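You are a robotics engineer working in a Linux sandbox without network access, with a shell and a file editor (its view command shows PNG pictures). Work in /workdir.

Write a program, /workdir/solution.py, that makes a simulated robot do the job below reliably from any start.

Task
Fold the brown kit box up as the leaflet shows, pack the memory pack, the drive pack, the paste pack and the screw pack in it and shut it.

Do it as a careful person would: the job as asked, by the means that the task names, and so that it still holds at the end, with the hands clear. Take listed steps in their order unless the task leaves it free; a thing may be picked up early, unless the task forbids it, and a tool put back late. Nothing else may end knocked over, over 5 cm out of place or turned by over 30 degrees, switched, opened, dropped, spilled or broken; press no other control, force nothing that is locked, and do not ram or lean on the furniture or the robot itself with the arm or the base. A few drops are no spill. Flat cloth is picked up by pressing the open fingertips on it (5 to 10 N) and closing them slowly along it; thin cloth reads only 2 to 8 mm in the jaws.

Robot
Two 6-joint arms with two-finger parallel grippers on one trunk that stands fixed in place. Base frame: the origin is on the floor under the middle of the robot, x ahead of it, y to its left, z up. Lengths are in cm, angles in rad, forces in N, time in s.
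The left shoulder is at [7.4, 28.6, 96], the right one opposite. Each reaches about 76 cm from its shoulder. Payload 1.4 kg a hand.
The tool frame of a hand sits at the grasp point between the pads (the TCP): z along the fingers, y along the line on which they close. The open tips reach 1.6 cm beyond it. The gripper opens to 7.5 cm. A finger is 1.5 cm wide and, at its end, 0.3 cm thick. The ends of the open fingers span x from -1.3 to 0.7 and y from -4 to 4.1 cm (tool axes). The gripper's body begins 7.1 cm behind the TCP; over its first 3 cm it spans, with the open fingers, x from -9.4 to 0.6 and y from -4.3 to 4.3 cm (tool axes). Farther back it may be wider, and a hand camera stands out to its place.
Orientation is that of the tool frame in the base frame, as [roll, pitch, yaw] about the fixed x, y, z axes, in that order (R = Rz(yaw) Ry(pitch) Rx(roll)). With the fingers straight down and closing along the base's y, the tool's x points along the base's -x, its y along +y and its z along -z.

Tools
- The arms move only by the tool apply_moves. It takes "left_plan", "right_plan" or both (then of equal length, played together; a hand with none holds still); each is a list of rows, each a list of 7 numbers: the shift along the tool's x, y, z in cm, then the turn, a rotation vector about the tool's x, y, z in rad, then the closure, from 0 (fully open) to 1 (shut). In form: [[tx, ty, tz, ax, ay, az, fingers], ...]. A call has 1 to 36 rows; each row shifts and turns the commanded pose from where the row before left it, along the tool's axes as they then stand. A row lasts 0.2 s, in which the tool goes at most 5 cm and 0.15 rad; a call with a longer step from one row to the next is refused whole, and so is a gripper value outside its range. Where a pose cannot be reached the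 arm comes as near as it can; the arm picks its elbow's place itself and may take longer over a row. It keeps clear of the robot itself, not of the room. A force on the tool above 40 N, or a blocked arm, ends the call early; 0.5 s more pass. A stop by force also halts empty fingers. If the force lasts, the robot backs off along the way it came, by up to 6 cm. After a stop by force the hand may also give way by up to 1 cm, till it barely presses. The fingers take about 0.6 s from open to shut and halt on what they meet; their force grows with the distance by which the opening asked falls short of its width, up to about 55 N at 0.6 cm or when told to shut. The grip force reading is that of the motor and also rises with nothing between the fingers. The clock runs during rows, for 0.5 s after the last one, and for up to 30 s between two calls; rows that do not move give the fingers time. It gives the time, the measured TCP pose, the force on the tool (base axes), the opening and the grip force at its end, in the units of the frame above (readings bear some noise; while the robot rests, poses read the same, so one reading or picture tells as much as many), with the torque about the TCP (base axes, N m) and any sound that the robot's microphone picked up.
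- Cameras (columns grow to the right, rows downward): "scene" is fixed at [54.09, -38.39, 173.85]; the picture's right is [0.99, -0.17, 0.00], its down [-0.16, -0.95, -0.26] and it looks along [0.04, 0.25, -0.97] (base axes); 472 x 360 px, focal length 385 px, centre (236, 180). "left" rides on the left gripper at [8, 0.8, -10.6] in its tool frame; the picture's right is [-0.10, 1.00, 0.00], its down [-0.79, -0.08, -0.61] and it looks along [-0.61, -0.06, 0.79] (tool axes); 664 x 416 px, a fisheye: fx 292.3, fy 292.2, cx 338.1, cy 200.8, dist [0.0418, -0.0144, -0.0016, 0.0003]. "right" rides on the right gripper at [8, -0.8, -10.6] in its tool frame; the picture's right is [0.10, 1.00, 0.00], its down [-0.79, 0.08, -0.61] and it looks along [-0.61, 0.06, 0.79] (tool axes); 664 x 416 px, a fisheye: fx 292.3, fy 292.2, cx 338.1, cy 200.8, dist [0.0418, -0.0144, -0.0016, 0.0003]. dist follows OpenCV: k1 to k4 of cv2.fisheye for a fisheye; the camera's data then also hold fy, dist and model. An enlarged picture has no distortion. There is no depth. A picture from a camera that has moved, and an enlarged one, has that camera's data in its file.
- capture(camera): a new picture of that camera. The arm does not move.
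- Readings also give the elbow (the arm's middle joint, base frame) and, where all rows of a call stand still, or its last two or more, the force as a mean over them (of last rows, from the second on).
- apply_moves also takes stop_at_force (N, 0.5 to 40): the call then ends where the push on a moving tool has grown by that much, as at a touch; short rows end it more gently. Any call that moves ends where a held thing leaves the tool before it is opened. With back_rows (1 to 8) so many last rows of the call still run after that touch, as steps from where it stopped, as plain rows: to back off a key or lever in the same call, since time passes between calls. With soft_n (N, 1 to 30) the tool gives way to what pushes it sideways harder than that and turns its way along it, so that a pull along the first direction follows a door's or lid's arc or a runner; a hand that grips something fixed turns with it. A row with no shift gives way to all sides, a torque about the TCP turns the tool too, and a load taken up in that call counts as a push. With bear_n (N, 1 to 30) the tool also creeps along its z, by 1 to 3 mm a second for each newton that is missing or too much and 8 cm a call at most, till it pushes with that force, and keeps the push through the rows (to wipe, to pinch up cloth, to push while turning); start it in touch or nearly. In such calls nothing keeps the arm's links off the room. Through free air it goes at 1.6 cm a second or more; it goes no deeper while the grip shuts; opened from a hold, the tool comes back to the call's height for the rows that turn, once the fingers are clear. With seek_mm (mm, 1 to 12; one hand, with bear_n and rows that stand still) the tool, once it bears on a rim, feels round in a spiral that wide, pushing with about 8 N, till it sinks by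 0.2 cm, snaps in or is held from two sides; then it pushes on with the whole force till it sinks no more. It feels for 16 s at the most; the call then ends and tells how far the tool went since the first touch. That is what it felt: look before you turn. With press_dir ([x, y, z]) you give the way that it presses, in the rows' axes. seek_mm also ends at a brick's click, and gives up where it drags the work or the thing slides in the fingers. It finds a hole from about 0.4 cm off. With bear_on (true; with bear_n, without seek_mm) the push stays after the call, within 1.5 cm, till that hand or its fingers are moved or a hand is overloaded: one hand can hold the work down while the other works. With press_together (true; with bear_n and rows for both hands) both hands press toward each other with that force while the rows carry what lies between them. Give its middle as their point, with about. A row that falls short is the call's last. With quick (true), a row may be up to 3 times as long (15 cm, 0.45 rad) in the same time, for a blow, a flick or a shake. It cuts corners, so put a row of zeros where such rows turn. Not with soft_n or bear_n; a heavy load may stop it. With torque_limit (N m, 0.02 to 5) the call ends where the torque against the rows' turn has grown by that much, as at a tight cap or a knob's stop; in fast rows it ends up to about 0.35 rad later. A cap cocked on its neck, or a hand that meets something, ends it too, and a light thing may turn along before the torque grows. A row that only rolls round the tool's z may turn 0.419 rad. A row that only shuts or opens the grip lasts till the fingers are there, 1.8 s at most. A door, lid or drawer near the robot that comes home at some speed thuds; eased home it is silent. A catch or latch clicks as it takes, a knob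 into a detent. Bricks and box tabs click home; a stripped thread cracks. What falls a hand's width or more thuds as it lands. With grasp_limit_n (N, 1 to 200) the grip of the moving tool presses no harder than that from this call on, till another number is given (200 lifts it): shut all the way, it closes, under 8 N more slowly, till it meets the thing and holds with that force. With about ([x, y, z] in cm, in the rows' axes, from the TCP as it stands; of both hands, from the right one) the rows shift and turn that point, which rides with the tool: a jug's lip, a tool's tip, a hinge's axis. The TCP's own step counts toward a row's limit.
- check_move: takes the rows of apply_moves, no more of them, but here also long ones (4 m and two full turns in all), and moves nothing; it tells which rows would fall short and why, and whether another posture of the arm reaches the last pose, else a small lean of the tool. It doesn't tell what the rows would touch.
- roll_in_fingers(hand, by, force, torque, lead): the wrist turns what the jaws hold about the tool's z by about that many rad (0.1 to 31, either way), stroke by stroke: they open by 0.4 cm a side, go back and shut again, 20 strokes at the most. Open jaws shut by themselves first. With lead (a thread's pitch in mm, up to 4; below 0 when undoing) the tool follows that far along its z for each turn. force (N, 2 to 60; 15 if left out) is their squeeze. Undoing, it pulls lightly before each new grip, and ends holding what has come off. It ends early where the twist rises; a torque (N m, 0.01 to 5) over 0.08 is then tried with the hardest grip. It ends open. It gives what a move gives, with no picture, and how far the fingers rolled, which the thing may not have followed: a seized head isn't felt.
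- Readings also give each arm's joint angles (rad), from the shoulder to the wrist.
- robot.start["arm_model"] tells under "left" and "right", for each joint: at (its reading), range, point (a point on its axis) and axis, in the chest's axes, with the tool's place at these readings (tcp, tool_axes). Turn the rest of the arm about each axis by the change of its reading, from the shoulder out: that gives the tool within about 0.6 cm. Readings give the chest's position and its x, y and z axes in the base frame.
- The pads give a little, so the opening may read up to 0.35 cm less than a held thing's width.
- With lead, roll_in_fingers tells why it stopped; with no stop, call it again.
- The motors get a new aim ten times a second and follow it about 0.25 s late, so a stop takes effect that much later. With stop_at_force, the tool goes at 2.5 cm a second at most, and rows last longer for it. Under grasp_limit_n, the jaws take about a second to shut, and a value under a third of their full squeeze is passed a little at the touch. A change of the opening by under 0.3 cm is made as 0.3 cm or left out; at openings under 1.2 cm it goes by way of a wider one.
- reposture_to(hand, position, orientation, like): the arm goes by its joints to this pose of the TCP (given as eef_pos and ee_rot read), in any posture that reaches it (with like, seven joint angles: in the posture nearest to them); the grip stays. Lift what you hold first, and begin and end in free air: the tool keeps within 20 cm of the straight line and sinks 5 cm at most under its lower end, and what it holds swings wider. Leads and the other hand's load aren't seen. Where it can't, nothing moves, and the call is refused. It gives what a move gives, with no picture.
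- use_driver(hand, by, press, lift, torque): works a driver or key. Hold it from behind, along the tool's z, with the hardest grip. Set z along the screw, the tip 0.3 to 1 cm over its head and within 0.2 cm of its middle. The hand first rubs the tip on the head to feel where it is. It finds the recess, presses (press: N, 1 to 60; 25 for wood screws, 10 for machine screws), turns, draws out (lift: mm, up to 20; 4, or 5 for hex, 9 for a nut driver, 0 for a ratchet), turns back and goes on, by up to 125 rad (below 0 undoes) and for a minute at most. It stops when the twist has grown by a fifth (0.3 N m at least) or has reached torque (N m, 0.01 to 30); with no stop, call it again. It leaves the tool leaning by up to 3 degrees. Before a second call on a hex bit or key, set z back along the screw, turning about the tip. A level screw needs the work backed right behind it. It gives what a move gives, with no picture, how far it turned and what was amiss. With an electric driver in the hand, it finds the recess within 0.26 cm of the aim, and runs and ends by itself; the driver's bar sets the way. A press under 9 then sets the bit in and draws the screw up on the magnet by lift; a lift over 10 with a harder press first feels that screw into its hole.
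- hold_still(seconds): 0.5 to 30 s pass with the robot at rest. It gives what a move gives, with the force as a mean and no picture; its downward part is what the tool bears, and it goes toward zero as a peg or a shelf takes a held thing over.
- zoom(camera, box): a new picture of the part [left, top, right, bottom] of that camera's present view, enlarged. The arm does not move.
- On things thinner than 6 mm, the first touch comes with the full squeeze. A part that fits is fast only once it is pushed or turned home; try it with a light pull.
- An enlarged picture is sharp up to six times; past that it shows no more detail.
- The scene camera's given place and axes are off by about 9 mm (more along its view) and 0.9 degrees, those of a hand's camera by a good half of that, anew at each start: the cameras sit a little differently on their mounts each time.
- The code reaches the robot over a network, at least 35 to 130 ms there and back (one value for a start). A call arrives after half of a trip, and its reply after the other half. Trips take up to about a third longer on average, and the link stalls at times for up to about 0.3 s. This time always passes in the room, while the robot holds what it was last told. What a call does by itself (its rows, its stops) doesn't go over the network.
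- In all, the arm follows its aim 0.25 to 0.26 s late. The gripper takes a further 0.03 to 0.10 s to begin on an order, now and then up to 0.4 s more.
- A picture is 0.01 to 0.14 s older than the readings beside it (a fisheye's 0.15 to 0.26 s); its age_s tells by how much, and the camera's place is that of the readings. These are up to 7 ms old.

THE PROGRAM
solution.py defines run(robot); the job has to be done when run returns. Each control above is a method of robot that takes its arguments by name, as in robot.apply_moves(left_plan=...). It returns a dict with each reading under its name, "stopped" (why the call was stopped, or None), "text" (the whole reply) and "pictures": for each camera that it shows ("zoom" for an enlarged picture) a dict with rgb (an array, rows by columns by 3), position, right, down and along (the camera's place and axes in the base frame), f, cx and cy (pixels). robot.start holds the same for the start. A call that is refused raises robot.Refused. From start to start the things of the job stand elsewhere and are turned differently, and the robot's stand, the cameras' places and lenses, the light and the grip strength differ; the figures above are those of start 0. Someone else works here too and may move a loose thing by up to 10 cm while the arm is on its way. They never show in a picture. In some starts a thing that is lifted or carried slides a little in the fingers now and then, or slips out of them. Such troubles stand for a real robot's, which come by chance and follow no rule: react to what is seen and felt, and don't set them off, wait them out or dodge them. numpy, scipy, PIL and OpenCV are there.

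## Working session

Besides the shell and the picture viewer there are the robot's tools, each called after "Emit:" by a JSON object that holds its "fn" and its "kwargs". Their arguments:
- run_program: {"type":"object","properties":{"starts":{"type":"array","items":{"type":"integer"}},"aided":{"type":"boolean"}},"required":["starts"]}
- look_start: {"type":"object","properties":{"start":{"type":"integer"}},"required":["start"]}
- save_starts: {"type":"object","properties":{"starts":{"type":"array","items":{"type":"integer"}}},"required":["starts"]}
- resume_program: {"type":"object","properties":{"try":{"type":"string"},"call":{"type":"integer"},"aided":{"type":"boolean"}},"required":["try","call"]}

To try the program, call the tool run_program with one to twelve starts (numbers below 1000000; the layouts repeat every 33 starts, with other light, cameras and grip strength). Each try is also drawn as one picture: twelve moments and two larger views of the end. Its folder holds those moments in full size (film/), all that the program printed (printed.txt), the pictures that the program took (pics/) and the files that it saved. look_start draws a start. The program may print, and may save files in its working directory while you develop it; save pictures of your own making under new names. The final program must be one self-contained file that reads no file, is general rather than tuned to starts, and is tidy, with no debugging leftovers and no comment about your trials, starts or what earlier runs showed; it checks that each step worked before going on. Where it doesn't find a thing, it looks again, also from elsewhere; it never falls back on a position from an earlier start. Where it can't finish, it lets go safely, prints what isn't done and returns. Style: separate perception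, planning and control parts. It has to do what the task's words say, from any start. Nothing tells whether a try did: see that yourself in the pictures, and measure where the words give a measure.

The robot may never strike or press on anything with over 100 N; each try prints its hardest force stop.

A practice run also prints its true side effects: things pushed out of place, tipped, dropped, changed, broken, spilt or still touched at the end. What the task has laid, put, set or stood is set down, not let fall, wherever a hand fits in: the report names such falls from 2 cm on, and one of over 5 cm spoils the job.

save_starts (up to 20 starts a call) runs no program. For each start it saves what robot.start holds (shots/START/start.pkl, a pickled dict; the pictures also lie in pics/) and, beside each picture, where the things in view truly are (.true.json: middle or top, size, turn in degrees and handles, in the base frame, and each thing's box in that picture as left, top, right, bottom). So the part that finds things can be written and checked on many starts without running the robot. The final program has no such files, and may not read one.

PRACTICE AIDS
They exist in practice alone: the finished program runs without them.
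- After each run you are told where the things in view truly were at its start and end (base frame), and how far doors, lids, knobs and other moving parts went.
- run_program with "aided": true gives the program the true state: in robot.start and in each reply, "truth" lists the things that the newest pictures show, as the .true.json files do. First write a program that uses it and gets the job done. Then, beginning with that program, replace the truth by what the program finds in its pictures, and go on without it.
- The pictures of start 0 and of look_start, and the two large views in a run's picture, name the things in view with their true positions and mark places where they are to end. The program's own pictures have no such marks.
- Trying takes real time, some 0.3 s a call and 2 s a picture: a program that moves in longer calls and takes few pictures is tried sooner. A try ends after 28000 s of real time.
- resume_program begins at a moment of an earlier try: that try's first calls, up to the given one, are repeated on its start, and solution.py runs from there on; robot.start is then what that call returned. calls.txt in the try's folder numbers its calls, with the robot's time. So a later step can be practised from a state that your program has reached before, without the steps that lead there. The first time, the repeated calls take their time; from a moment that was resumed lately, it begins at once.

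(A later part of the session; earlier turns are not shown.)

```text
truly, parts that move: brown kit box right front ear turns from 90 (shut) to 0 (open) degrees: -0 at the start, -30.7 to 151.2 on the way, 89.6 at the end; brown kit box left front ear turns from 90 (shut) to 0 (open) degrees: -0 at the start, -13.2 to 152.5 on the way, 89.6 at the end; brown kit box inner wall turns from 90 (shut) to 0 (open) degrees: -0 at the start, -0 to 108.7 on the way, 96.6 at the end; brown kit box front wall turns from 90 (shut) to 0 (open) degrees: -0 at the start, -0 to 90.8 on the way, 89.4 at the end; brown kit box wall top turns from 90 (shut) to 0 (open) degrees: -0 at the start, -0 to 97.7 on the way, 82.5 at the end; brown kit box left side turns from 90 (shut) to 0 (open) degrees: 0 at the start, -0.4 to 140.9 on the way, 90.4 at the end; brown kit box right side turns from 90 (shut) to 0 (open) degrees: 0 at the start, -0.2 to 147.4 on the way, 90.1 at the end; brown kit box left back ear turns from 90 (shut) to 0 (open) degrees: 0 at the start, -13.2 to 151 on the way, 89.4 at the end
The box is folded, packed and shut.

start 68: the program ran to its end; ended at 2051 s after 952 calls; force stops 0; side effects: none; picture: runs/079_start68/film.png
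truly, at the start (base frame, cm): brown kit box middle [31.7, 23.7, 74.1], turned -67.0 degrees; memory pack middle [46.5, -16.7, 75.2], turned -164.0 degrees; brown kit box inside top [31.8, 23.8, 74.3], turned -67.0 degrees; drive pack middle [48.4, -23.4, 75.2], turned -164.0 degrees; paste pack middle [44.5, -9.9, 75.3], turned -164.0 degrees; screw pack middle [42.6, -3.5, 75.3], turned -164.0 degrees; brown kit box right side middle [36.2, 13.1, 74.1], turned to 0.0 degrees (shut 90.0, open 0.0); brown kit box right back ear middle [44.0, 16.4, 74.1], turned to 0.0 degrees (shut 90.0, open 0.0); brown kit box right front ear middle [28.2, 9.6, 74.1], turned to -0.0 degrees (shut 90.0, open 0.0); brown kit box back wall middle [39.6, 27.1, 74.1], turned to -0.0 degrees (shut 90.0, open 0.0); brown kit box front wall middle [23.8, 20.3, 74.1], turned to -0.0 degrees (shut 90.0, open 0.0); brown kit box wall top middle [21.3, 19.3, 74.1], turned to -0.0 degrees (shut 90.0, open 0.0); brown kit box right lid wing middle [51.3, 20.7, 74.1], turned to 0.0 degrees (shut 90.0, open 0.0); brown kit box inner wall middle [18.8, 18.2, 74.1], turned to -0.0 degrees (shut 90.0, open 0.0); brown kit box lid middle [47.0, 30.2, 74.1], turned to -0.0 degrees (shut 90.0, open 0.0); brown kit box left side middle [27.1, 34.3, 74.1], turned to 0.0 degrees (shut 90.0, open 0.0)
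truly, at the end (base frame, cm): brown kit box middle [39.2, 14.2, 74.1], turned -41.0 degrees; memory pack middle [40.5, 16.2, 75.1], turned -41.0 degrees; brown kit box inside top [39.3, 14.3, 74.3], turned -41.0 degrees; drive pack middle [40.7, 16.2, 76.8], turned -41.0 degrees; paste pack middle [37.1, 12.4, 75.2], turned -41.0 degrees; screw pack middle [37.3, 12.7, 77.0], turned -40.0 degrees; brown kit box left back ear middle [38.1, 22.8, 76.6], turned to 89.5 degrees (shut 90.0, open 0.0); brown kit box left lid wing middle [33.1, 20.0, 77.2], turned to 98.0 degrees (shut 90.0, open 0.0); brown kit box left side middle [32.2, 20.1, 76.6], turned to 89.2 degrees (shut 90.0, open 0.0); yellow cloth middle [49.3, -48.7, 75.8], its own corners [[37.8, -50.2, 74.2], [48.0, -48.2, 74.1], [54.5, -40.9, 74.6], [45.5, -53.9, 74.2]], 22% lying open; brown kit box back wall middle [43.3, 18.9, 76.6], turned to 87.4 degrees (shut 90.0, open 0.0); brown kit box lid middle [39.7, 14.7, 78.9], turned to 92.7 degrees (shut 90.0, open 0.0); brown kit box wall top middle [35.4, 9.7, 79.0], turned to 82.7 degrees (shut 90.0, open 0.0); brown kit box lid flap middle [36.0, 10.3, 77.0], turned to 87.0 degrees (shut 90.0, open 0.0); brown kit box inner wall middle [35.7, 10.0, 76.7], turned to 96.4 degrees (shut 90.0, open 0.0); brown kit box front wall middle [35.2, 9.5, 76.6], turned to 89.4 degrees (shut 90.0, open 0.0)
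truly, parts that move: brown kit box right side turns from 90 (shut) to 0 (open) degrees: 0 at the start, 0 to 145.5 on the way, 89.3 at the end; brown kit box right back ear turns from 90 (shut) to 0 (open) degrees: 0 at the start, -26.1 to 151.1 on the way, 89.4 at the end; brown kit box right front ear turns from 90 (shut) to 0 (open) degrees: -0 at the start, -26.2 to 153.7 on the way, 89.6 at the end; brown kit box back wall turns from 90 (shut) to 0 (open) degrees: -0 at the start, -3 to 87.4 on the way, 87.4 at the end; brown kit box front wall turns from 90 (shut) to 0 (open) degrees: -0 at the start, -0 to 90.7 on the way, 89.4 at the end; brown kit box wall top turns from 90 (shut) to 0 (open) degrees: -0 at the start, -0.1 to 97.6 on the way, 82.7 at the end; brown kit box right lid wing turns from 90 (shut) to 0 (open) degrees: 0 at the start, 0 to 153.6 on the way, 89.8 at the end; brown kit box inner wall turns from 90 (shut) to 0 (open) degrees: -0 at the start, -0 to 102.8 on the way, 96.4 at the end
The box is folded, packed and shut.

start 73: the program ran to its end; ended at 2026 s after 916 calls; force stops 0; side effects: none; picture: runs/079_start73/film.png
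truly, at the start (base frame, cm): brown kit box middle [44.6, 12.0, 74.1], turned -50.0 degrees; memory pack middle [72.1, -12.0, 75.2], turned -132.0 degrees; brown kit box inside top [44.8, 12.1, 74.3], turned -50.0 degrees; drive pack middle [77.3, -16.7, 75.2], turned -132.0 degrees; paste pack middle [66.9, -7.3, 75.3], turned -132.0 degrees; screw pack middle [61.9, -2.8, 75.3], turned -132.0 degrees; brown kit box left front ear middle [30.5, 15.3, 74.1], turned to -0.0 degrees (shut 90.0, open 0.0); brown kit box left side middle [37.2, 20.9, 74.1], turned to 0.0 degrees (shut 90.0, open 0.0); brown kit box front wall middle [38.0, 6.5, 74.1], turned to -0.0 degrees (shut 90.0, open 0.0); brown kit box wall top middle [35.9, 4.8, 74.1], turned to -0.0 degrees (shut 90.0, open 0.0); brown kit box inner wall middle [33.9, 3.0, 74.1], turned to -0.0 degrees (shut 90.0, open 0.0); brown kit box left back ear middle [43.8, 26.3, 74.1], turned to 0.0 degrees (shut 90.0, open 0.0); brown kit box back wall middle [51.2, 17.5, 74.1], turned to -0.0 degrees (shut 90.0, open 0.0); brown kit box right front ear middle [45.3, -2.5, 74.1], turned to -0.0 degrees (shut 90.0, open 0.0); brown kit box right side middle [52.0, 3.1, 74.1], turned to 0.0 degrees (shut 90.0, open 0.0); brown kit box left lid wing middle [51.0, 30.8, 74.1], turned to 0.0 degrees (shut 90.0, open 0.0)
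truly, at the end (base frame, cm): brown kit box middle [40.5, 3.3, 74.1], turned -43.0 degrees; memory pack middle [42.8, 4.5, 75.1], turned 138.0 degrees; brown kit box inside top [40.7, 3.4, 74.3], turned -43.0 degrees; drive pack middle [41.9, 5.4, 76.8], turned -43.0 degrees; paste pack middle [38.7, 1.7, 75.2], turned -43.0 degrees; screw pack middle [38.8, 1.8, 77.0], turned -43.0 degrees; brown kit box left back ear middle [39.8, 12.0, 76.5], turned to 89.4 degrees (shut 90.0, open 0.0); brown kit box left lid wing middle [34.6, 9.4, 77.3], turned to 94.9 degrees (shut 90.0, open 0.0); brown kit box left side middle [33.8, 9.5, 76.6], turned to 90.2 degrees (shut 90.0, open 0.0); brown kit box back wall middle [44.8, 7.9, 76.6], turned to 87.3 degrees (shut 90.0, open 0.0); brown kit box lid middle [41.0, 3.8, 79.1], turned to 91.6 degrees (shut 90.0, open 0.0); brown kit box left front ear middle [32.0, 3.3, 76.5], turned to 89.6 degrees (shut 90.0, open 0.0); brown kit box wall top middle [36.6, -1.0, 79.0], turned to 83.4 degrees (shut 90.0, open 0.0); brown kit box front wall middle [36.3, -1.2, 76.6], turned to 89.4 degrees (shut 90.0, open 0.0); brown kit box lid flap middle [37.1, -0.4, 77.2], turned to 87.9 degrees (shut 90.0, open 0.0); brown kit box inner wall middle [36.8, -0.7, 76.7], turned to 95.7 degrees (shut 90.0, open 0.0)
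truly, parts that move: brown kit box left front ear turns from 90 (shut) to 0 (open) degrees: -0 at the start, -27 to 154.4 on the way, 89.6 at the end; brown kit box left side turns from 90 (shut) to 0 (open) degrees: 0 at the start, 0 to 145.8 on the way, 90.2 at the end; brown kit box front wall turns from 90 (shut) to 0 (open) degrees: -0 at the start, -0 to 90.7 on the way, 89.4 at the end; brown kit box wall top turns from 90 (shut) to 0 (open) degrees: -0 at the start, -0.1 to 97.4 on the way, 83.4 at the end; brown kit box inner wall turns from 90 (shut) to 0 (open) degrees: -0 at the start, -0 to 101.6 on the way, 95.7 at the end; brown kit box left back ear turns from 90 (shut) to 0 (open) degrees: 0 at the start, -27 to 153.9 on the way, 89.4 at the end; brown kit box back wall turns from 90 (shut) to 0 (open) degrees: -0 at the start, -1.6 to 87.3 on the way, 87.3 at the end; brown kit box right front ear turns from 90 (shut) to 0 (open) degrees: -0 at the start, -38.9 to 153 on the way, 89.6 at the end
The box is folded, packed and shut.

start 76: the program ran to its end; ended at 2101 s after 1065 calls; force stops 0; side effects: none; picture: runs/079_start76/film.png
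truly, at the start (base frame, cm): brown kit box middle [39.2, 22.2, 74.1], turned -64.0 degrees; memory pack middle [64.0, 0.9, 75.2], turned -60.0 degrees; brown kit box inside top [39.3, 22.2, 74.3], turned -64.0 degrees; drive pack middle [70.0, 4.5, 75.2], turned -60.0 degrees; paste pack middle [57.9, -2.6, 75.3], turned -60.0 degrees; screw pack middle [52.2, -6.0, 75.3], turned -60.0 degrees; brown kit box front wall middle [31.5, 18.4, 74.1], turned to -0.0 degrees (shut 90.0, open 0.0); brown kit box wall top middle [29.0, 17.2, 74.1], turned to -0.0 degrees (shut 90.0, open 0.0); brown kit box inner wall middle [26.6, 16.0, 74.1], turned to -0.0 degrees (shut 90.0, open 0.0); brown kit box left front ear middle [26.2, 28.7, 74.1], turned to -0.0 degrees (shut 90.0, open 0.0); brown kit box left side middle [34.1, 32.6, 74.1], turned to 0.0 degrees (shut 90.0, open 0.0); brown kit box right front ear middle [36.4, 8.0, 74.1], turned to -0.0 degrees (shut 90.0, open 0.0); brown kit box back wall middle [46.9, 25.9, 74.1], turned to -0.0 degrees (shut 90.0, open 0.0); brown kit box right side middle [44.2, 11.8, 74.1], turned to 0.0 degrees (shut 90.0, open 0.0); brown kit box left back ear middle [41.8, 36.3, 74.1], turned to 0.0 degrees (shut 90.0, open 0.0); brown kit box right back ear middle [51.9, 15.5, 74.1], turned to 0.0 degrees (shut 90.0, open 0.0)
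truly, at the end (base frame, cm): brown kit box middle [38.5, 3.9, 74.1], turned -39.0 degrees; brown kit box inside top [38.6, 4.1, 74.3], turned -39.0 degrees; brown kit box left back ear middle [37.2, 12.5, 76.5], turned to 89.5 degrees (shut 90.0, open 0.0); brown kit box left lid wing middle [32.3, 9.5, 77.1], turned to 101.7 degrees (shut 90.0, open 0.0); brown kit box left side middle [31.4, 9.6, 76.6], turned to 90.9 degrees (shut 90.0, open 0.0); brown kit box back wall middle [42.4, 8.8, 76.6], turned to 87.5 degrees (shut 90.0, open 0.0); brown kit box lid middle [39.0, 4.5, 78.8], turned to 94.1 degrees (shut 90.0, open 0.0); brown kit box wall top middle [34.9, -0.6, 79.0], turned to 81.2 degrees (shut 90.0, open 0.0); brown kit box front wall middle [34.7, -0.9, 76.6], turned to 89.5 degrees (shut 90.0, open 0.0); brown kit box inner wall middle [35.1, -0.3, 76.7], turned to 97.9 degrees (shut 90.0, open 0.0); brown kit box right back ear middle [47.2, 4.5, 76.5], turned to 89.4 degrees (shut 90.0, open 0.0); brown kit box lid flap middle [35.4, 0.0, 76.7], turned to 85.6 degrees (shut 90.0, open 0.0); brown kit box right side middle [45.7, -1.8, 76.6], turned to 89.9 degrees (shut 90.0, open 0.0); brown kit box right lid wing middle [45.6, -1.1, 77.0], turned to 92.0 degrees (shut 90.0, open 0.0)
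truly, parts that move: brown kit box front wall turns from 90 (shut) to 0 (open) degrees: -0 at the start, -0.9 to 90.7 on the way, 89.5 at the end; brown kit box wall top turns from 90 (shut) to 0 (open) degrees: -0 at the start, -2.9 to 97.5 on the way, 81.2 at the end; brown kit box inner wall turns from 90 (shut) to 0 (open) degrees: -0 at the start, -3.2 to 108.2 on the way, 97.9 at the end; brown kit box left front ear turns from 90 (shut) to 0 (open) degrees: -0 at the start, -24.9 to 155.3 on the way, 89.6 at the end; brown kit box left side turns from 90 (shut) to 0 (open) degrees: 0 at the start, 0 to 145.2 on the way, 90.9 at the end; brown kit box right front ear turns from 90 (shut) to 0 (open) degrees: -0 at the start, -30.3 to 155.3 on the way, 89.6 at the end; brown kit box back wall turns from 90 (shut) to 0 (open) degrees: -0 at the start, -1.6 to 87.5 on the way, 87.5 at the end; brown kit box right side turns from 90 (shut) to 0 (open) degrees: 0 at the start, 0 to 147.3 on the way, 89.9 at the end
The box is folded, packed and shut.

start 82: the program ran to its end; ended at 2016 s after 1034 calls; force stops 0; side effects: none; picture: runs/079_start82/film.png
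truly, at the start (base frame, cm): brown kit box middle [49.4, 21.6, 74.1], turned -35.0 degrees; memory pack middle [73.5, 1.5, 75.2], turned -17.0 degrees; brown kit box inside top [49.5, 21.7, 74.3], turned -35.0 degrees; drive pack middle [75.5, 8.2, 75.2], turned -17.0 degrees; paste pack middle [71.5, -5.2, 75.3], turned -17.0 degrees; screw pack middle [69.5, -11.6, 75.3], turned -17.0 degrees; brown kit box left front ear middle [35.0, 21.2, 74.1], turned to -0.0 degrees (shut 90.0, open 0.0); brown kit box inner wall middle [41.3, 10.2, 74.1], turned to -0.0 degrees (shut 90.0, open 0.0); brown kit box wall top middle [42.9, 12.4, 74.1], turned to -0.0 degrees (shut 90.0, open 0.0); brown kit box left side middle [40.0, 28.3, 74.1], turned to 0.0 degrees (shut 90.0, open 0.0); brown kit box front wall middle [44.5, 14.6, 74.1], turned to -0.0 degrees (shut 90.0, open 0.0); brown kit box left back ear middle [45.0, 35.2, 74.1], turned to 0.0 degrees (shut 90.0, open 0.0); brown kit box right front ear middle [53.8, 7.8, 74.1], turned to -0.0 degrees (shut 90.0, open 0.0); brown kit box back wall middle [54.4, 28.6, 74.1], turned to -0.0 degrees (shut 90.0, open 0.0); brown kit box right side middle [58.9, 14.9, 74.1], turned to 0.0 degrees (shut 90.0, open 0.0); brown kit box left lid wing middle [50.7, 41.4, 74.1], turned to 0.0 degrees (shut 90.0, open 0.0)
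truly, at the end (base frame, cm): brown kit box middle [39.5, 5.9, 74.1], turned -41.0 degrees; memory pack middle [41.6, 7.8, 75.1], turned -42.0 degrees; brown kit box inside top [39.6, 6.1, 74.3], turned -41.0 degrees; paste pack middle [38.2, 4.6, 75.2], turned -42.0 degrees; screw pack middle [38.4, 4.6, 77.0], turned -41.0 degrees; brown kit box left lid wing middle [33.5, 11.9, 77.1], turned to 97.8 degrees (shut 90.0, open 0.0); brown kit box left side middle [32.7, 12.0, 76.6], turned to 90.6 degrees (shut 90.0, open 0.0); brown kit box back wall middle [43.6, 10.6, 76.6], turned to 87.5 degrees (shut 90.0, open 0.0); brown kit box lid middle [40.0, 6.5, 78.8], turned to 93.7 degrees (shut 90.0, open 0.0); brown kit box wall top middle [35.6, 1.6, 79.0], turned to 84.0 degrees (shut 90.0, open 0.0); brown kit box lid flap middle [36.2, 2.2, 76.7], turned to 86.0 degrees (shut 90.0, open 0.0); brown kit box inner wall middle [35.9, 1.8, 76.7], turned to 95.1 degrees (shut 90.0, open 0.0); brown kit box right back ear middle [48.2, 6.1, 76.5], turned to 89.4 degrees (shut 90.0, open 0.0); brown kit box front wall middle [35.4, 1.3, 76.6], turned to 89.4 degrees (shut 90.0, open 0.0); brown kit box right lid wing middle [46.2, 0.7, 77.1], turned to 96.3 degrees (shut 90.0, open 0.0); brown kit box right side middle [46.3, -0.1, 76.6], turned to 90.3 degrees (shut 90.0, open 0.0)
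truly, parts that move: brown kit box left front ear turns from 90 (shut) to 0 (open) degrees: -0 at the start, -22.8 to 152.4 on the way, 89.6 at the end; brown kit box inner wall turns from 90 (shut) to 0 (open) degrees: -0 at the start, -0 to 103 on the way, 95.1 at the end; brown kit box wall top turns from 90 (shut) to 0 (open) degrees: -0 at the start, -0 to 97.6 on the way, 84 at the end; brown kit box left side turns from 90 (shut) to 0 (open) degrees: 0 at the start, 0 to 144.3 on the way, 90.6 at the end; brown kit box front wall turns from 90 (shut) to 0 (open) degrees: -0 at the start, -0 to 90.6 on the way, 89.4 at the end; brown kit box left back ear turns from 90 (shut) to 0 (open) degrees: 0 at the start, -22.8 to 156.3 on the way, 89.5 at the end; brown kit box right front ear turns from 90 (shut) to 0 (open) degrees: -0 at the start, -30.3 to 154 on the way, 89.6 at the end; brown kit box back wall turns from 90 (shut) to 0 (open) degrees: -0 at the start, -1.7 to 87.5 on the way, 87.5 at the end
The box is folded, packed and shut.

start 89: the program ran to its end; ended at 2297 s after 1094 calls; force stops 0; side effects: none; picture: runs/079_start89/film.png
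truly, at the start (base frame, cm): brown kit box middle [29.5, 16.0, 74.1], turned -81.0 degrees; memory pack middle [47.2, -3.6, 75.2], turned 119.0 degrees; brown kit box inside top [29.6, 16.1, 74.3], turned -81.0 degrees; drive pack middle [41.0, -7.0, 75.2], turned 119.0 degrees; paste pack middle [53.3, -0.1, 75.3], turned 119.0 degrees; screw pack middle [59.1, 3.1, 75.3], turned 119.0 degrees; brown kit box left back ear middle [36.0, 28.8, 74.1], turned to 0.0 degrees (shut 90.0, open 0.0); brown kit box back wall middle [37.9, 17.4, 74.1], turned to -0.0 degrees (shut 90.0, open 0.0); brown kit box left lid wing middle [44.4, 29.1, 74.1], turned to 0.0 degrees (shut 90.0, open 0.0); brown kit box lid middle [45.9, 18.8, 74.1], turned to -0.0 degrees (shut 90.0, open 0.0); brown kit box left side middle [27.6, 27.5, 74.1], turned to 0.0 degrees (shut 90.0, open 0.0); brown kit box right side middle [31.4, 4.6, 74.1], turned to 0.0 degrees (shut 90.0, open 0.0); brown kit box lid flap middle [53.4, 20.0, 74.1], turned to 0.0 degrees (shut 90.0, open 0.0); brown kit box right front ear middle [22.7, 3.2, 74.1], turned to -0.0 degrees (shut 90.0, open 0.0); brown kit box right back ear middle [39.8, 6.0, 74.1], turned to 0.0 degrees (shut 90.0, open 0.0); brown kit box right lid wing middle [47.8, 8.5, 74.1], turned to 0.0 degrees (shut 90.0, open 0.0)
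truly, at the end (base frame, cm): brown kit box middle [38.1, 13.8, 74.1], turned -48.0 degrees; memory pack middle [39.7, 15.8, 75.1], turned 132.0 degrees; brown kit box inside top [38.2, 13.9, 74.3], turned -48.0 degrees; drive pack middle [39.8, 16.1, 76.8], turned 133.0 degrees; paste pack middle [36.6, 12.4, 75.2], turned 132.0 degrees; screw pack middle [37.3, 12.0, 77.0], turned 132.0 degrees; brown kit box left lid wing middle [32.8, 20.2, 77.6], turned to 102.8 degrees (shut 90.0, open 0.0); brown kit box left back ear middle [38.1, 22.5, 76.5], turned to 89.4 degrees (shut 90.0, open 0.0); brown kit box left side middle [31.9, 20.5, 76.6], turned to 90.8 degrees (shut 90.0, open 0.0); brown kit box lid middle [38.6, 14.3, 79.3], turned to 89.3 degrees (shut 90.0, open 0.0); brown kit box back wall middle [42.7, 18.0, 76.6], turned to 87.1 degrees (shut 90.0, open 0.0); brown kit box wall top middle [33.7, 9.8, 79.0], turned to 81.7 degrees (shut 90.0, open 0.0); brown kit box lid flap middle [34.4, 10.4, 77.7], turned to 89.7 degrees (shut 90.0, open 0.0); brown kit box inner wall middle [34.0, 10.1, 76.7], turned to 97.4 degrees (shut 90.0, open 0.0); brown kit box front wall middle [33.5, 9.6, 76.6], turned to 89.5 degrees (shut 90.0, open 0.0); brown kit box right back ear middle [46.7, 13.0, 76.5], turned to 89.5 degrees (shut 90.0, open 0.0)
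truly, parts that move: brown kit box left back ear turns from 90 (shut) to 0 (open) degrees: 0 at the start, -21.1 to 154 on the way, 89.4 at the end; brown kit box back wall turns from 90 (shut) to 0 (open) degrees: -0 at the start, -3.2 to 87.1 on the way, 87.1 at the end; brown kit box left lid wing turns from 90 (shut) to 0 (open) degrees: 0 at the start, 0 to 172 on the way, 102.8 at the end; brown kit box lid turns from 90 (shut) to 0 (open) degrees: -0 at the start, -0 to 89.3 on the way, 89.3 at the end; brown kit box left side turns from 90 (shut) to 0 (open) degrees: 0 at the start, -0.4 to 143.6 on the way, 90.8 at the end; brown kit box right side turns from 90 (shut) to 0 (open) degrees: 0 at the start, 0 to 144.2 on the way, 91.3 at the end; brown kit box lid flap turns from 90 (shut) to 0 (open) degrees: 0 at the start, 0 to 116 on the way, 89.7 at the end; brown kit box right front ear turns from 90 (shut) to 0 (open) degrees: -0 at the start, -22.5 to 153.3 on the way, 89.6 at the end
The box is folded, packed and shut.

start 95: the program ran to its end; ended at 1744 s after 924 calls; force stops 0; side effects: none; picture: runs/079_start95/film.png
truly, at the start (base frame, cm): brown kit box middle [40.8, 10.3, 74.1], turned -56.0 degrees; memory pack middle [66.0, -8.7, 75.2], turned -62.0 degrees; brown kit box inside top [40.9, 10.4, 74.3], turned -56.0 degrees; drive pack middle [72.2, -5.4, 75.2], turned -62.0 degrees; paste pack middle [59.8, -12.0, 75.3], turned -62.0 degrees; screw pack middle [53.9, -15.1, 75.3], turned -62.0 degrees; brown kit box left front ear middle [27.1, 14.9, 74.1], turned to -0.0 degrees (shut 90.0, open 0.0); brown kit box front wall middle [33.7, 5.4, 74.1], turned to -0.0 degrees (shut 90.0, open 0.0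); brown kit box wall top middle [31.4, 3.9, 74.1], turned to -0.0 degrees (shut 90.0, open 0.0); brown kit box left side middle [34.3, 19.8, 74.1], turned to 0.0 degrees (shut 90.0, open 0.0); brown kit box inner wall middle [29.2, 2.4, 74.1], turned to -0.0 degrees (shut 90.0, open 0.0); brown kit box left back ear middle [41.3, 24.6, 74.1], turned to 0.0 degrees (shut 90.0, open 0.0); brown kit box back wall middle [47.9, 15.1, 74.1], turned to -0.0 degrees (shut 90.0, open 0.0); brown kit box right front ear middle [40.1, -4.2, 74.1], turned to -0.0 degrees (shut 90.0, open 0.0); brown kit box right side middle [47.3, 0.7, 74.1], turned to 0.0 degrees (shut 90.0, open 0.0); brown kit box left lid wing middle [48.9, 28.4, 74.1], turned to 0.0 degrees (shut 90.0, open 0.0)
truly, at the end (base frame, cm): brown kit box middle [38.1, 4.1, 74.1], turned -40.0 degrees; memory pack middle [39.5, 5.4, 75.1], turned -40.0 degrees; brown kit box inside top [38.2, 4.3, 74.3], turned -40.0 degrees; drive pack middle [40.3, 5.7, 76.8], turned -40.0 degrees; paste pack middle [36.4, 2.2, 75.2], turned 140.0 degrees; screw pack middle [36.6, 2.6, 77.0], turned 140.0 degrees; brown kit box left back ear middle [36.9, 12.7, 76.5], turned to 89.5 degrees (shut 90.0, open 0.0); brown kit box left lid wing middle [31.9, 9.9, 77.1], turned to 97.6 degrees (shut 90.0, open 0.0); brown kit box left side middle [31.1, 10.0, 76.6], turned to 90.6 degrees (shut 90.0, open 0.0); brown kit box back wall middle [42.1, 9.0, 76.6], turned to 87.5 degrees (shut 90.0, open 0.0); brown kit box lid middle [38.5, 4.7, 78.8], turned to 93.7 degrees (shut 90.0, open 0.0); brown kit box wall top middle [34.3, -0.4, 79.0], turned to 83.5 degrees (shut 90.0, open 0.0); brown kit box front wall middle [34.1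, -0.6, 76.6], turned to 89.4 degrees (shut 90.0, open 0.0); brown kit box inner wall middle [34.6, -0.1, 76.7], turned to 95.6 degrees (shut 90.0, open 0.0); brown kit box right back ear middle [46.8, 4.5, 76.5], turned to 89.4 degrees (shut 90.0, open 0.0); brown kit box lid flap middle [34.9, 0.3, 76.8], turned to 86.0 degrees (shut 90.0, open 0.0)
truly, parts that move: brown kit box left front ear turns from 90 (shut) to 0 (open) degrees: -0 at the start, -24.2 to 154.5 on the way, 89.6 at the end; brown kit box front wall turns from 90 (shut) to 0 (open) degrees: -0 at the start, -0 to 90.9 on the way, 89.4 at the end; brown kit box wall top turns from 90 (shut) to 0 (open) degrees: -0 at the start, -0.1 to 97.7 on the way, 83.5 at the end; brown kit box left side turns from 90 (shut) to 0 (open) degrees: 0 at the start, 0 to 144.8 on the way, 90.6 at the end; brown kit box inner wall turns from 90 (shut) to 0 (open) degrees: -0 at the start, -0 to 103 on the way, 95.6 at the end; brown kit box left back ear turns from 90 (shut) to 0 (open) degrees: 0 at the start, -24.2 to 156.2 on the way, 89.5 at the end; brown kit box back wall turns from 90 (shut) to 0 (open) degrees: -0 at the start, -1.5 to 87.5 on the way, 87.5 at the end; brown kit box right front ear turns from 90 (shut) to 0 (open) degrees: -0 at the start, -51.6 to 137.5 on the way, 89.6 at the end
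The box is folded, packed and shut.

start 98: the program ran to its end; ended at 2368 s after 1075 calls; force stops 0; side effects: none; picture: runs/079_start98/film.png
truly, at the start (base frame, cm): brown kit box middle [42.0, 13.0, 74.1], turned -42.0 degrees; memory pack middle [56.6, -7.9, 75.2], turned 143.0 degrees; brown kit box inside top [42.1, 13.1, 74.3], turned -42.0 degrees; drive pack middle [52.4, -13.5, 75.2], turned 143.0 degrees; paste pack middle [60.8, -2.3, 75.3], turned 143.0 degrees; screw pack middle [64.8, 3.0, 75.3], turned 143.0 degrees; brown kit box left side middle [33.3, 20.7, 74.1], turned to 0.0 degrees (shut 90.0, open 0.0); brown kit box left front ear middle [27.5, 14.1, 74.1], turned to -0.0 degrees (shut 90.0, open 0.0); brown kit box front wall middle [36.3, 6.6, 74.1], turned to -0.0 degrees (shut 90.0, open 0.0); brown kit box left back ear middle [39.0, 27.0, 74.1], turned to 0.0 degrees (shut 90.0, open 0.0); brown kit box back wall middle [47.6, 19.4, 74.1], turned to -0.0 degrees (shut 90.0, open 0.0); brown kit box wall top middle [34.4, 4.5, 74.1], turned to -0.0 degrees (shut 90.0, open 0.0); brown kit box inner wall middle [32.6, 2.5, 74.1], turned to -0.0 degrees (shut 90.0, open 0.0); brown kit box left lid wing middle [45.4, 32.6, 74.1], turned to 0.0 degrees (shut 90.0, open 0.0); brown kit box right side middle [50.6, 5.3, 74.1], turned to 0.0 degrees (shut 90.0, open 0.0); brown kit box lid middle [53.0, 25.4, 74.1], turned to -0.0 degrees (shut 90.0, open 0.0)
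truly, at the end (base frame, cm): brown kit box middle [40.1, 4.0, 74.1], turned -41.0 degrees; memory pack middle [41.5, 5.2, 75.1], turned 139.0 degrees; brown kit box inside top [40.2, 4.1, 74.3], turned -41.0 degrees; drive pack middle [41.3, 5.4, 76.8], turned 137.0 degrees; paste pack middle [39.1, 1.6, 75.2], turned 139.0 degrees; screw pack middle [38.8, 2.3, 77.0], turned 139.0 degrees; brown kit box left back ear middle [39.0, 12.6, 76.5], turned to 89.5 degrees (shut 90.0, open 0.0); brown kit box left lid wing middle [33.9, 9.8, 77.4], turned to 99.3 degrees (shut 90.0, open 0.0); brown kit box left side middle [33.1, 9.9, 76.6], turned to 90.8 degrees (shut 90.0, open 0.0); brown kit box back wall middle [44.1, 8.8, 76.6], turned to 87.3 degrees (shut 90.0, open 0.0); brown kit box lid middle [40.5, 4.6, 79.1], turned to 90.9 degrees (shut 90.0, open 0.0); brown kit box wall top middle [36.2, -0.4, 79.0], turned to 83.0 degrees (shut 90.0, open 0.0); brown kit box front wall middle [36.0, -0.7, 76.6], turned to 89.4 degrees (shut 90.0, open 0.0); brown kit box inner wall middle [36.5, -0.2, 76.7], turned to 96.1 degrees (shut 90.0, open 0.0); brown kit box lid flap middle [36.8, 0.2, 77.3], turned to 88.5 degrees (shut 90.0, open 0.0); brown kit box right back ear middle [48.7, 4.3, 76.5], turned to 89.4 degrees (shut 90.0, open 0.0)
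truly, parts that move: brown kit box left side turns from 90 (shut) to 0 (open) degrees: 0 at the start, 0 to 145.1 on the way, 90.8 at the end; brown kit box left front ear turns from 90 (shut) to 0 (open) degrees: -0 at the start, -24.9 to 153.9 on the way, 89.6 at the end; brown kit box front wall turns from 90 (shut) to 0 (open) degrees: -0 at the start, -0 to 90.7 on the way, 89.4 at the end; brown kit box left back ear turns from 90 (shut) to 0 (open) degrees: 0 at the start, -24.9 to 158.4 on the way, 89.5 at the end; brown kit box back wall turns from 90 (shut) to 0 (open) degrees: -0 at the start, -1.6 to 87.3 on the way, 87.3 at the end; brown kit box wall top turns from 90 (shut) to 0 (open) degrees: -0 at the start, -0 to 90.3 on the way, 83 at the end; brown kit box inner wall turns from 90 (shut) to 0 (open) degrees: -0 at the start, -0 to 104.1 on the way, 96.1 at the end; brown kit box left lid wing turns from 90 (shut) to 0 (open) degrees: 0 at the start, 0 to 172 on the way, 99.3 at the end
The box is folded, packed and shut.

start 84: the program ran to its end; ended at 1876 s after 1007 calls; force stops 0; side effects: none; picture: runs/079_start84/film.png
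truly, at the start (base frame, cm): brown kit box middle [41.2, 15.3, 74.1], turned -32.0 degrees; memory pack middle [65.9, -3.8, 75.2], turned -42.0 degrees; brown kit box inside top [41.2, 15.4, 74.3], turned -32.0 degrees; drive pack middle [70.6, 1.4, 75.2], turned -42.0 degrees; paste pack middle [61.3, -9.0, 75.3], turned -42.0 degrees; screw pack middle [56.8, -14.0, 75.3], turned -42.0 degrees; brown kit box left front ear middle [26.7, 13.9, 74.1], turned to -0.0 degrees (shut 90.0, open 0.0); brown kit box left side middle [31.3, 21.4, 74.1], turned to 0.0 degrees (shut 90.0, open 0.0); brown kit box front wall middle [36.6, 8.0, 74.1], turned to -0.0 degrees (shut 90.0, open 0.0); brown kit box wall top middle [35.2, 5.6, 74.1], turned to -0.0 degrees (shut 90.0, open 0.0); brown kit box inner wall middle [33.7, 3.4, 74.1], turned to -0.0 degrees (shut 90.0, open 0.0); brown kit box left back ear middle [35.8, 28.6, 74.1], turned to 0.0 degrees (shut 90.0, open 0.0); brown kit box right front ear middle [46.3, 1.7, 74.1], turned to -0.0 degrees (shut 90.0, open 0.0); brown kit box back wall middle [45.7, 22.5, 74.1], turned to -0.0 degrees (shut 90.0, open 0.0); brown kit box right side middle [51.0, 9.1, 74.1], turned to 0.0 degrees (shut 90.0, open 0.0); brown kit box left lid wing middle [41.2, 35.1, 74.1], turned to 0.0 degrees (shut 90.0, open 0.0)
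truly, at the end (base frame, cm): brown kit box middle [41.6, 5.7, 74.1], turned -45.0 degrees; memory pack middle [42.8, 7.1, 75.1], turned -47.0 degrees; brown kit box inside top [41.7, 5.8, 74.3], turned -45.0 degrees; drive pack middle [43.8, 7.2, 76.8], turned -44.0 degrees; paste pack middle [40.0, 3.6, 75.2], turned -44.0 degrees; screw pack middle [40.3, 3.5, 77.0], turned -45.0 degrees; brown kit box left back ear middle [41.1, 14.3, 76.6], turned to 89.4 degrees (shut 90.0, open 0.0); brown kit box left side middle [35.1, 12.1, 76.6], turned to 89.9 degrees (shut 90.0, open 0.0); brown kit box left lid wing middle [36.0, 11.8, 77.1], turned to 101.6 degrees (shut 90.0, open 0.0); brown kit box back wall middle [46.0, 10.1, 76.6], turned to 87.5 degrees (shut 90.0, open 0.0); brown kit box lid middle [42.1, 6.2, 78.9], turned to 93.4 degrees (shut 90.0, open 0.0); brown kit box wall top middle [37.5, 1.5, 79.0], turned to 81.6 degrees (shut 90.0, open 0.0); brown kit box lid flap middle [38.1, 2.1, 76.8], turned to 86.3 degrees (shut 90.0, open 0.0); brown kit box inner wall middle [37.8, 1.8, 76.7], turned to 97.5 degrees (shut 90.0, open 0.0); brown kit box front wall middle [37.3, 1.3, 76.6], turned to 89.5 degrees (shut 90.0, open 0.0); brown kit box right back ear middle [50.3, 5.3, 76.5], turned to 89.4 degrees (shut 90.0, open 0.0)
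truly, parts that move: brown kit box left front ear turns from 90 (shut) to 0 (open) degrees: -0 at the start, -12.4 to 153.7 on the way, 89.6 at the end; brown kit box left side turns from 90 (shut) to 0 (open) degrees: 0 at the start, 0 to 140.4 on the way, 89.9 at the end; brown kit box front wall turns from 90 (shut) to 0 (open) degrees: -0 at the start, -0.1 to 90.7 on the way, 89.5 at the end; brown kit box wall top turns from 90 (shut) to 0 (open) degrees: -0 at the start, -0 to 97.6 on the way, 81.6 at the end; brown kit box inner wall turns from 90 (shut) to 0 (open) degrees: -0 at the start, -0 to 103.2 on the way, 97.5 at the end; brown kit box left back ear turns from 90 (shut) to 0 (open) degrees: 0 at the start, -12.4 to 151 on the way, 89.4 at the end; brown kit box right front ear turns from 90 (shut) to 0 (open) degrees: -0 at the start, -69.5 to 152.9 on the way, 89.6 at the end; brown kit box back wall turns from 90 (shut) to 0 (open) degrees: -0 at the start, -1.4 to 87.5 on the way, 87.5 at the end
The box is folded, packed and shut.

start 79: the program ran to its end; ended at 1783 s after 845 calls; force stops 0; side effects: none; picture: runs/079_start79/film.png
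truly, at the start (base frame, cm): brown kit box middle [33.3, 13.7, 74.1], turned -19.0 degrees; memory pack middle [58.7, 3.7, 75.2], turned -29.0 degrees; brown kit box inside top [33.4, 13.9, 74.3], turned -19.0 degrees; drive pack middle [62.1, 9.9, 75.2], turned -29.0 degrees; paste pack middle [55.4, -2.4, 75.3], turned -29.0 degrees; screw pack middle [52.1, -8.3, 75.3], turned -29.0 degrees; brown kit box back wall middle [36.2, 21.8, 74.1], turned to -0.0 degrees (shut 90.0, open 0.0); brown kit box lid middle [38.8, 29.4, 74.1], turned to -0.0 degrees (shut 90.0, open 0.0); brown kit box left back ear middle [25.3, 25.6, 74.1], turned to 0.0 degrees (shut 90.0, open 0.0); brown kit box left side middle [22.4, 17.5, 74.1], turned to 0.0 degrees (shut 90.0, open 0.0); brown kit box left lid wing middle [29.1, 33.1, 74.1], turned to 0.0 degrees (shut 90.0, open 0.0); brown kit box right back ear middle [47.0, 17.9, 74.1], turned to 0.0 degrees (shut 90.0, open 0.0); brown kit box right lid wing middle [48.8, 26.2, 74.1], turned to 0.0 degrees (shut 90.0, open 0.0); brown kit box right side middle [44.2, 9.9, 74.1], turned to 0.0 degrees (shut 90.0, open 0.0); brown kit box front wall middle [30.5, 5.6, 74.1], turned to -0.0 degrees (shut 90.0, open 0.0); brown kit box lid flap middle [41.4, 36.5, 74.1], turned to 0.0 degrees (shut 90.0, open 0.0)
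truly, at the end (base frame, cm): brown kit box middle [38.2, 10.6, 74.1], turned -33.0 degrees; memory pack middle [39.7, 12.8, 75.1], turned -34.0 degrees; brown kit box inside top [38.3, 10.8, 74.3], turned -33.0 degrees; drive pack middle [39.5, 13.1, 76.8], turned -33.0 degrees; paste pack middle [37.2, 8.4, 75.2], turned 147.0 degrees; screw pack middle [37.2, 8.6, 77.0], turned -32.0 degrees; brown kit box left lid wing middle [31.5, 15.5, 77.4], turned to 102.4 degrees (shut 90.0, open 0.0); brown kit box left side middle [30.5, 15.6, 76.6], turned to 89.1 degrees (shut 90.0, open 0.0); brown kit box back wall middle [41.7, 15.9, 76.6], turned to 87.3 degrees (shut 90.0, open 0.0); brown kit box lid middle [38.6, 11.2, 79.1], turned to 91.4 degrees (shut 90.0, open 0.0); brown kit box right back ear middle [46.8, 12.0, 76.5], turned to 89.4 degrees (shut 90.0, open 0.0); brown kit box wall top middle [35.0, 5.7, 79.0], turned to 81.2 degrees (shut 90.0, open 0.0); brown kit box lid flap middle [35.5, 6.4, 77.2], turned to 88.1 degrees (shut 90.0, open 0.0); brown kit box inner wall middle [35.2, 6.0, 76.7], turned to 97.8 degrees (shut 90.0, open 0.0); brown kit box front wall middle [34.8, 5.4, 76.6], turned to 89.5 degrees (shut 90.0, open 0.0); brown kit box right lid wing middle [45.6, 6.2, 77.3], turned to 94.1 degrees (shut 90.0, open 0.0)
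truly, parts that move: brown kit box back wall turns from 90 (shut) to 0 (open) degrees: -0 at the start, -1.7 to 87.3 on the way, 87.3 at the end; brown kit box lid turns from 90 (shut) to 0 (open) degrees: -0 at the start, -0 to 91.4 on the way, 91.4 at the end; brown kit box left back ear turns from 90 (shut) to 0 (open) degrees: 0 at the start, -22.7 to 151.1 on the way, 89.4 at the end; brown kit box left side turns from 90 (shut) to 0 (open) degrees: 0 at the start, -0.4 to 144.3 on the way, 89.1 at the end; brown kit box left lid wing turns from 90 (shut) to 0 (open) degrees: 0 at the start, 0 to 172 on the way, 102.4 at the end; brown kit box right back ear turns from 90 (shut) to 0 (open) degrees: 0 at the start, -27.9 to 148.3 on the way, 89.4 at the end; brown kit box right lid wing turns from 90 (shut) to 0 (open) degrees: 0 at the start, 0 to 161.2 on the way, 94.1 at the end; brown kit box right side turns from 90 (shut) to 0 (open) degrees: 0 at the start, 0 to 146.5 on the way, 90 at the end
The box is folded, packed and shut.
```

```bash
cd /workdir; ls -la runs/079_start72 | head -20; cat runs/079_start72/printed.txt | tail -30; tail -8 runs/079_start72/calls.txt | cut -c1-260; ls -la --time-style=full-iso runs/079_start72/pics | tail -5; ls -ld --time-style=full-iso runs/079_*
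```

```text
total 1720
drwxr-xr-x   4 agent agent    4096 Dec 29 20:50 .
drwxr-xr-x 136 agent agent    4096 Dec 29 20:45 ..
-rw-r--r--   1 agent agent    1136 Jan  1  1970 calls.txt
drwxr-xr-x   2 agent agent    4096 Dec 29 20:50 film
-rw-r--r--   1 agent agent 1599911 Jan  1  1970 film.png
drwxr-xr-x   2 agent agent    4096 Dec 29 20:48 pics
-rw-r--r--   1 agent agent       0 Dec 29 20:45 printed.txt
-rw-r--r--   1 agent agent  138584 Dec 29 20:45 solution.py
50 88.2 s hold_still
51 88.3 s capture
52 90.5 s apply_moves
53 91.6 s hold_still
54 91.6 s capture
55 93.3 s zoom
56 118.5 s apply_moves
57 118.6 s zoom
-rw-r--r-- 1 agent agent 383317 1970-01-01 00:00:00.000000000 +0000 068_right.png
-rw-r--r-- 1 agent agent    197 1970-01-01 00:00:00.000000000 +0000 069_zoom.json
-rw-r--r-- 1 agent agent 242616 1970-01-01 00:00:00.000000000 +0000 069_zoom.png
-rw-r--r-- 1 agent agent    196 1970-01-01 00:00:00.000000000 +0000 072_zoom.json
-rw-r--r-- 1 agent agent 259277 1970-01-01 00:00:00.000000000 +0000 072_zoom.png
drwxr-xr-x 4 agent agent 4096 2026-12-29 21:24:27.981858984 +0000 runs/079_start63
drwxr-xr-x 4 agent agent 4096 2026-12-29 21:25:37.665861531 +0000 runs/079_start66
drwxr-xr-x 4 agent agent 4096 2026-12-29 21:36:17.033884899 +0000 runs/079_start68
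drwxr-xr-x 4 agent agent 4096 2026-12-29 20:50:59.677785582 +0000 runs/079_start72
drwxr-xr-x 4 agent agent 4096 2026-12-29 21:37:19.549887184 +0000 runs/079_start73
drwxr-xr-x 4 agent agent 4096 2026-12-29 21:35:19.341882791 +0000 runs/079_start76
drwxr-xr-x 4 agent agent 4096 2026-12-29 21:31:23.061874155 +0000 runs/079_start79
drwxr-xr-x 4 agent agent 4096 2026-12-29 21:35:02.681882182 +0000 runs/079_start82
drwxr-xr-x 4 agent agent 4096 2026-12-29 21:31:18.685873995 +0000 runs/079_start84
drwxr-xr-x 4 agent agent 4096 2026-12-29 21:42:37.993898823 +0000 runs/079_start89
drwxr-xr-x 4 agent agent 4096 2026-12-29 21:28:15.401867296 +0000 runs/079_start95
drwxr-xr-x 4 agent agent 4096 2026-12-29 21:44:57.845903934 +0000 runs/079_start98
```

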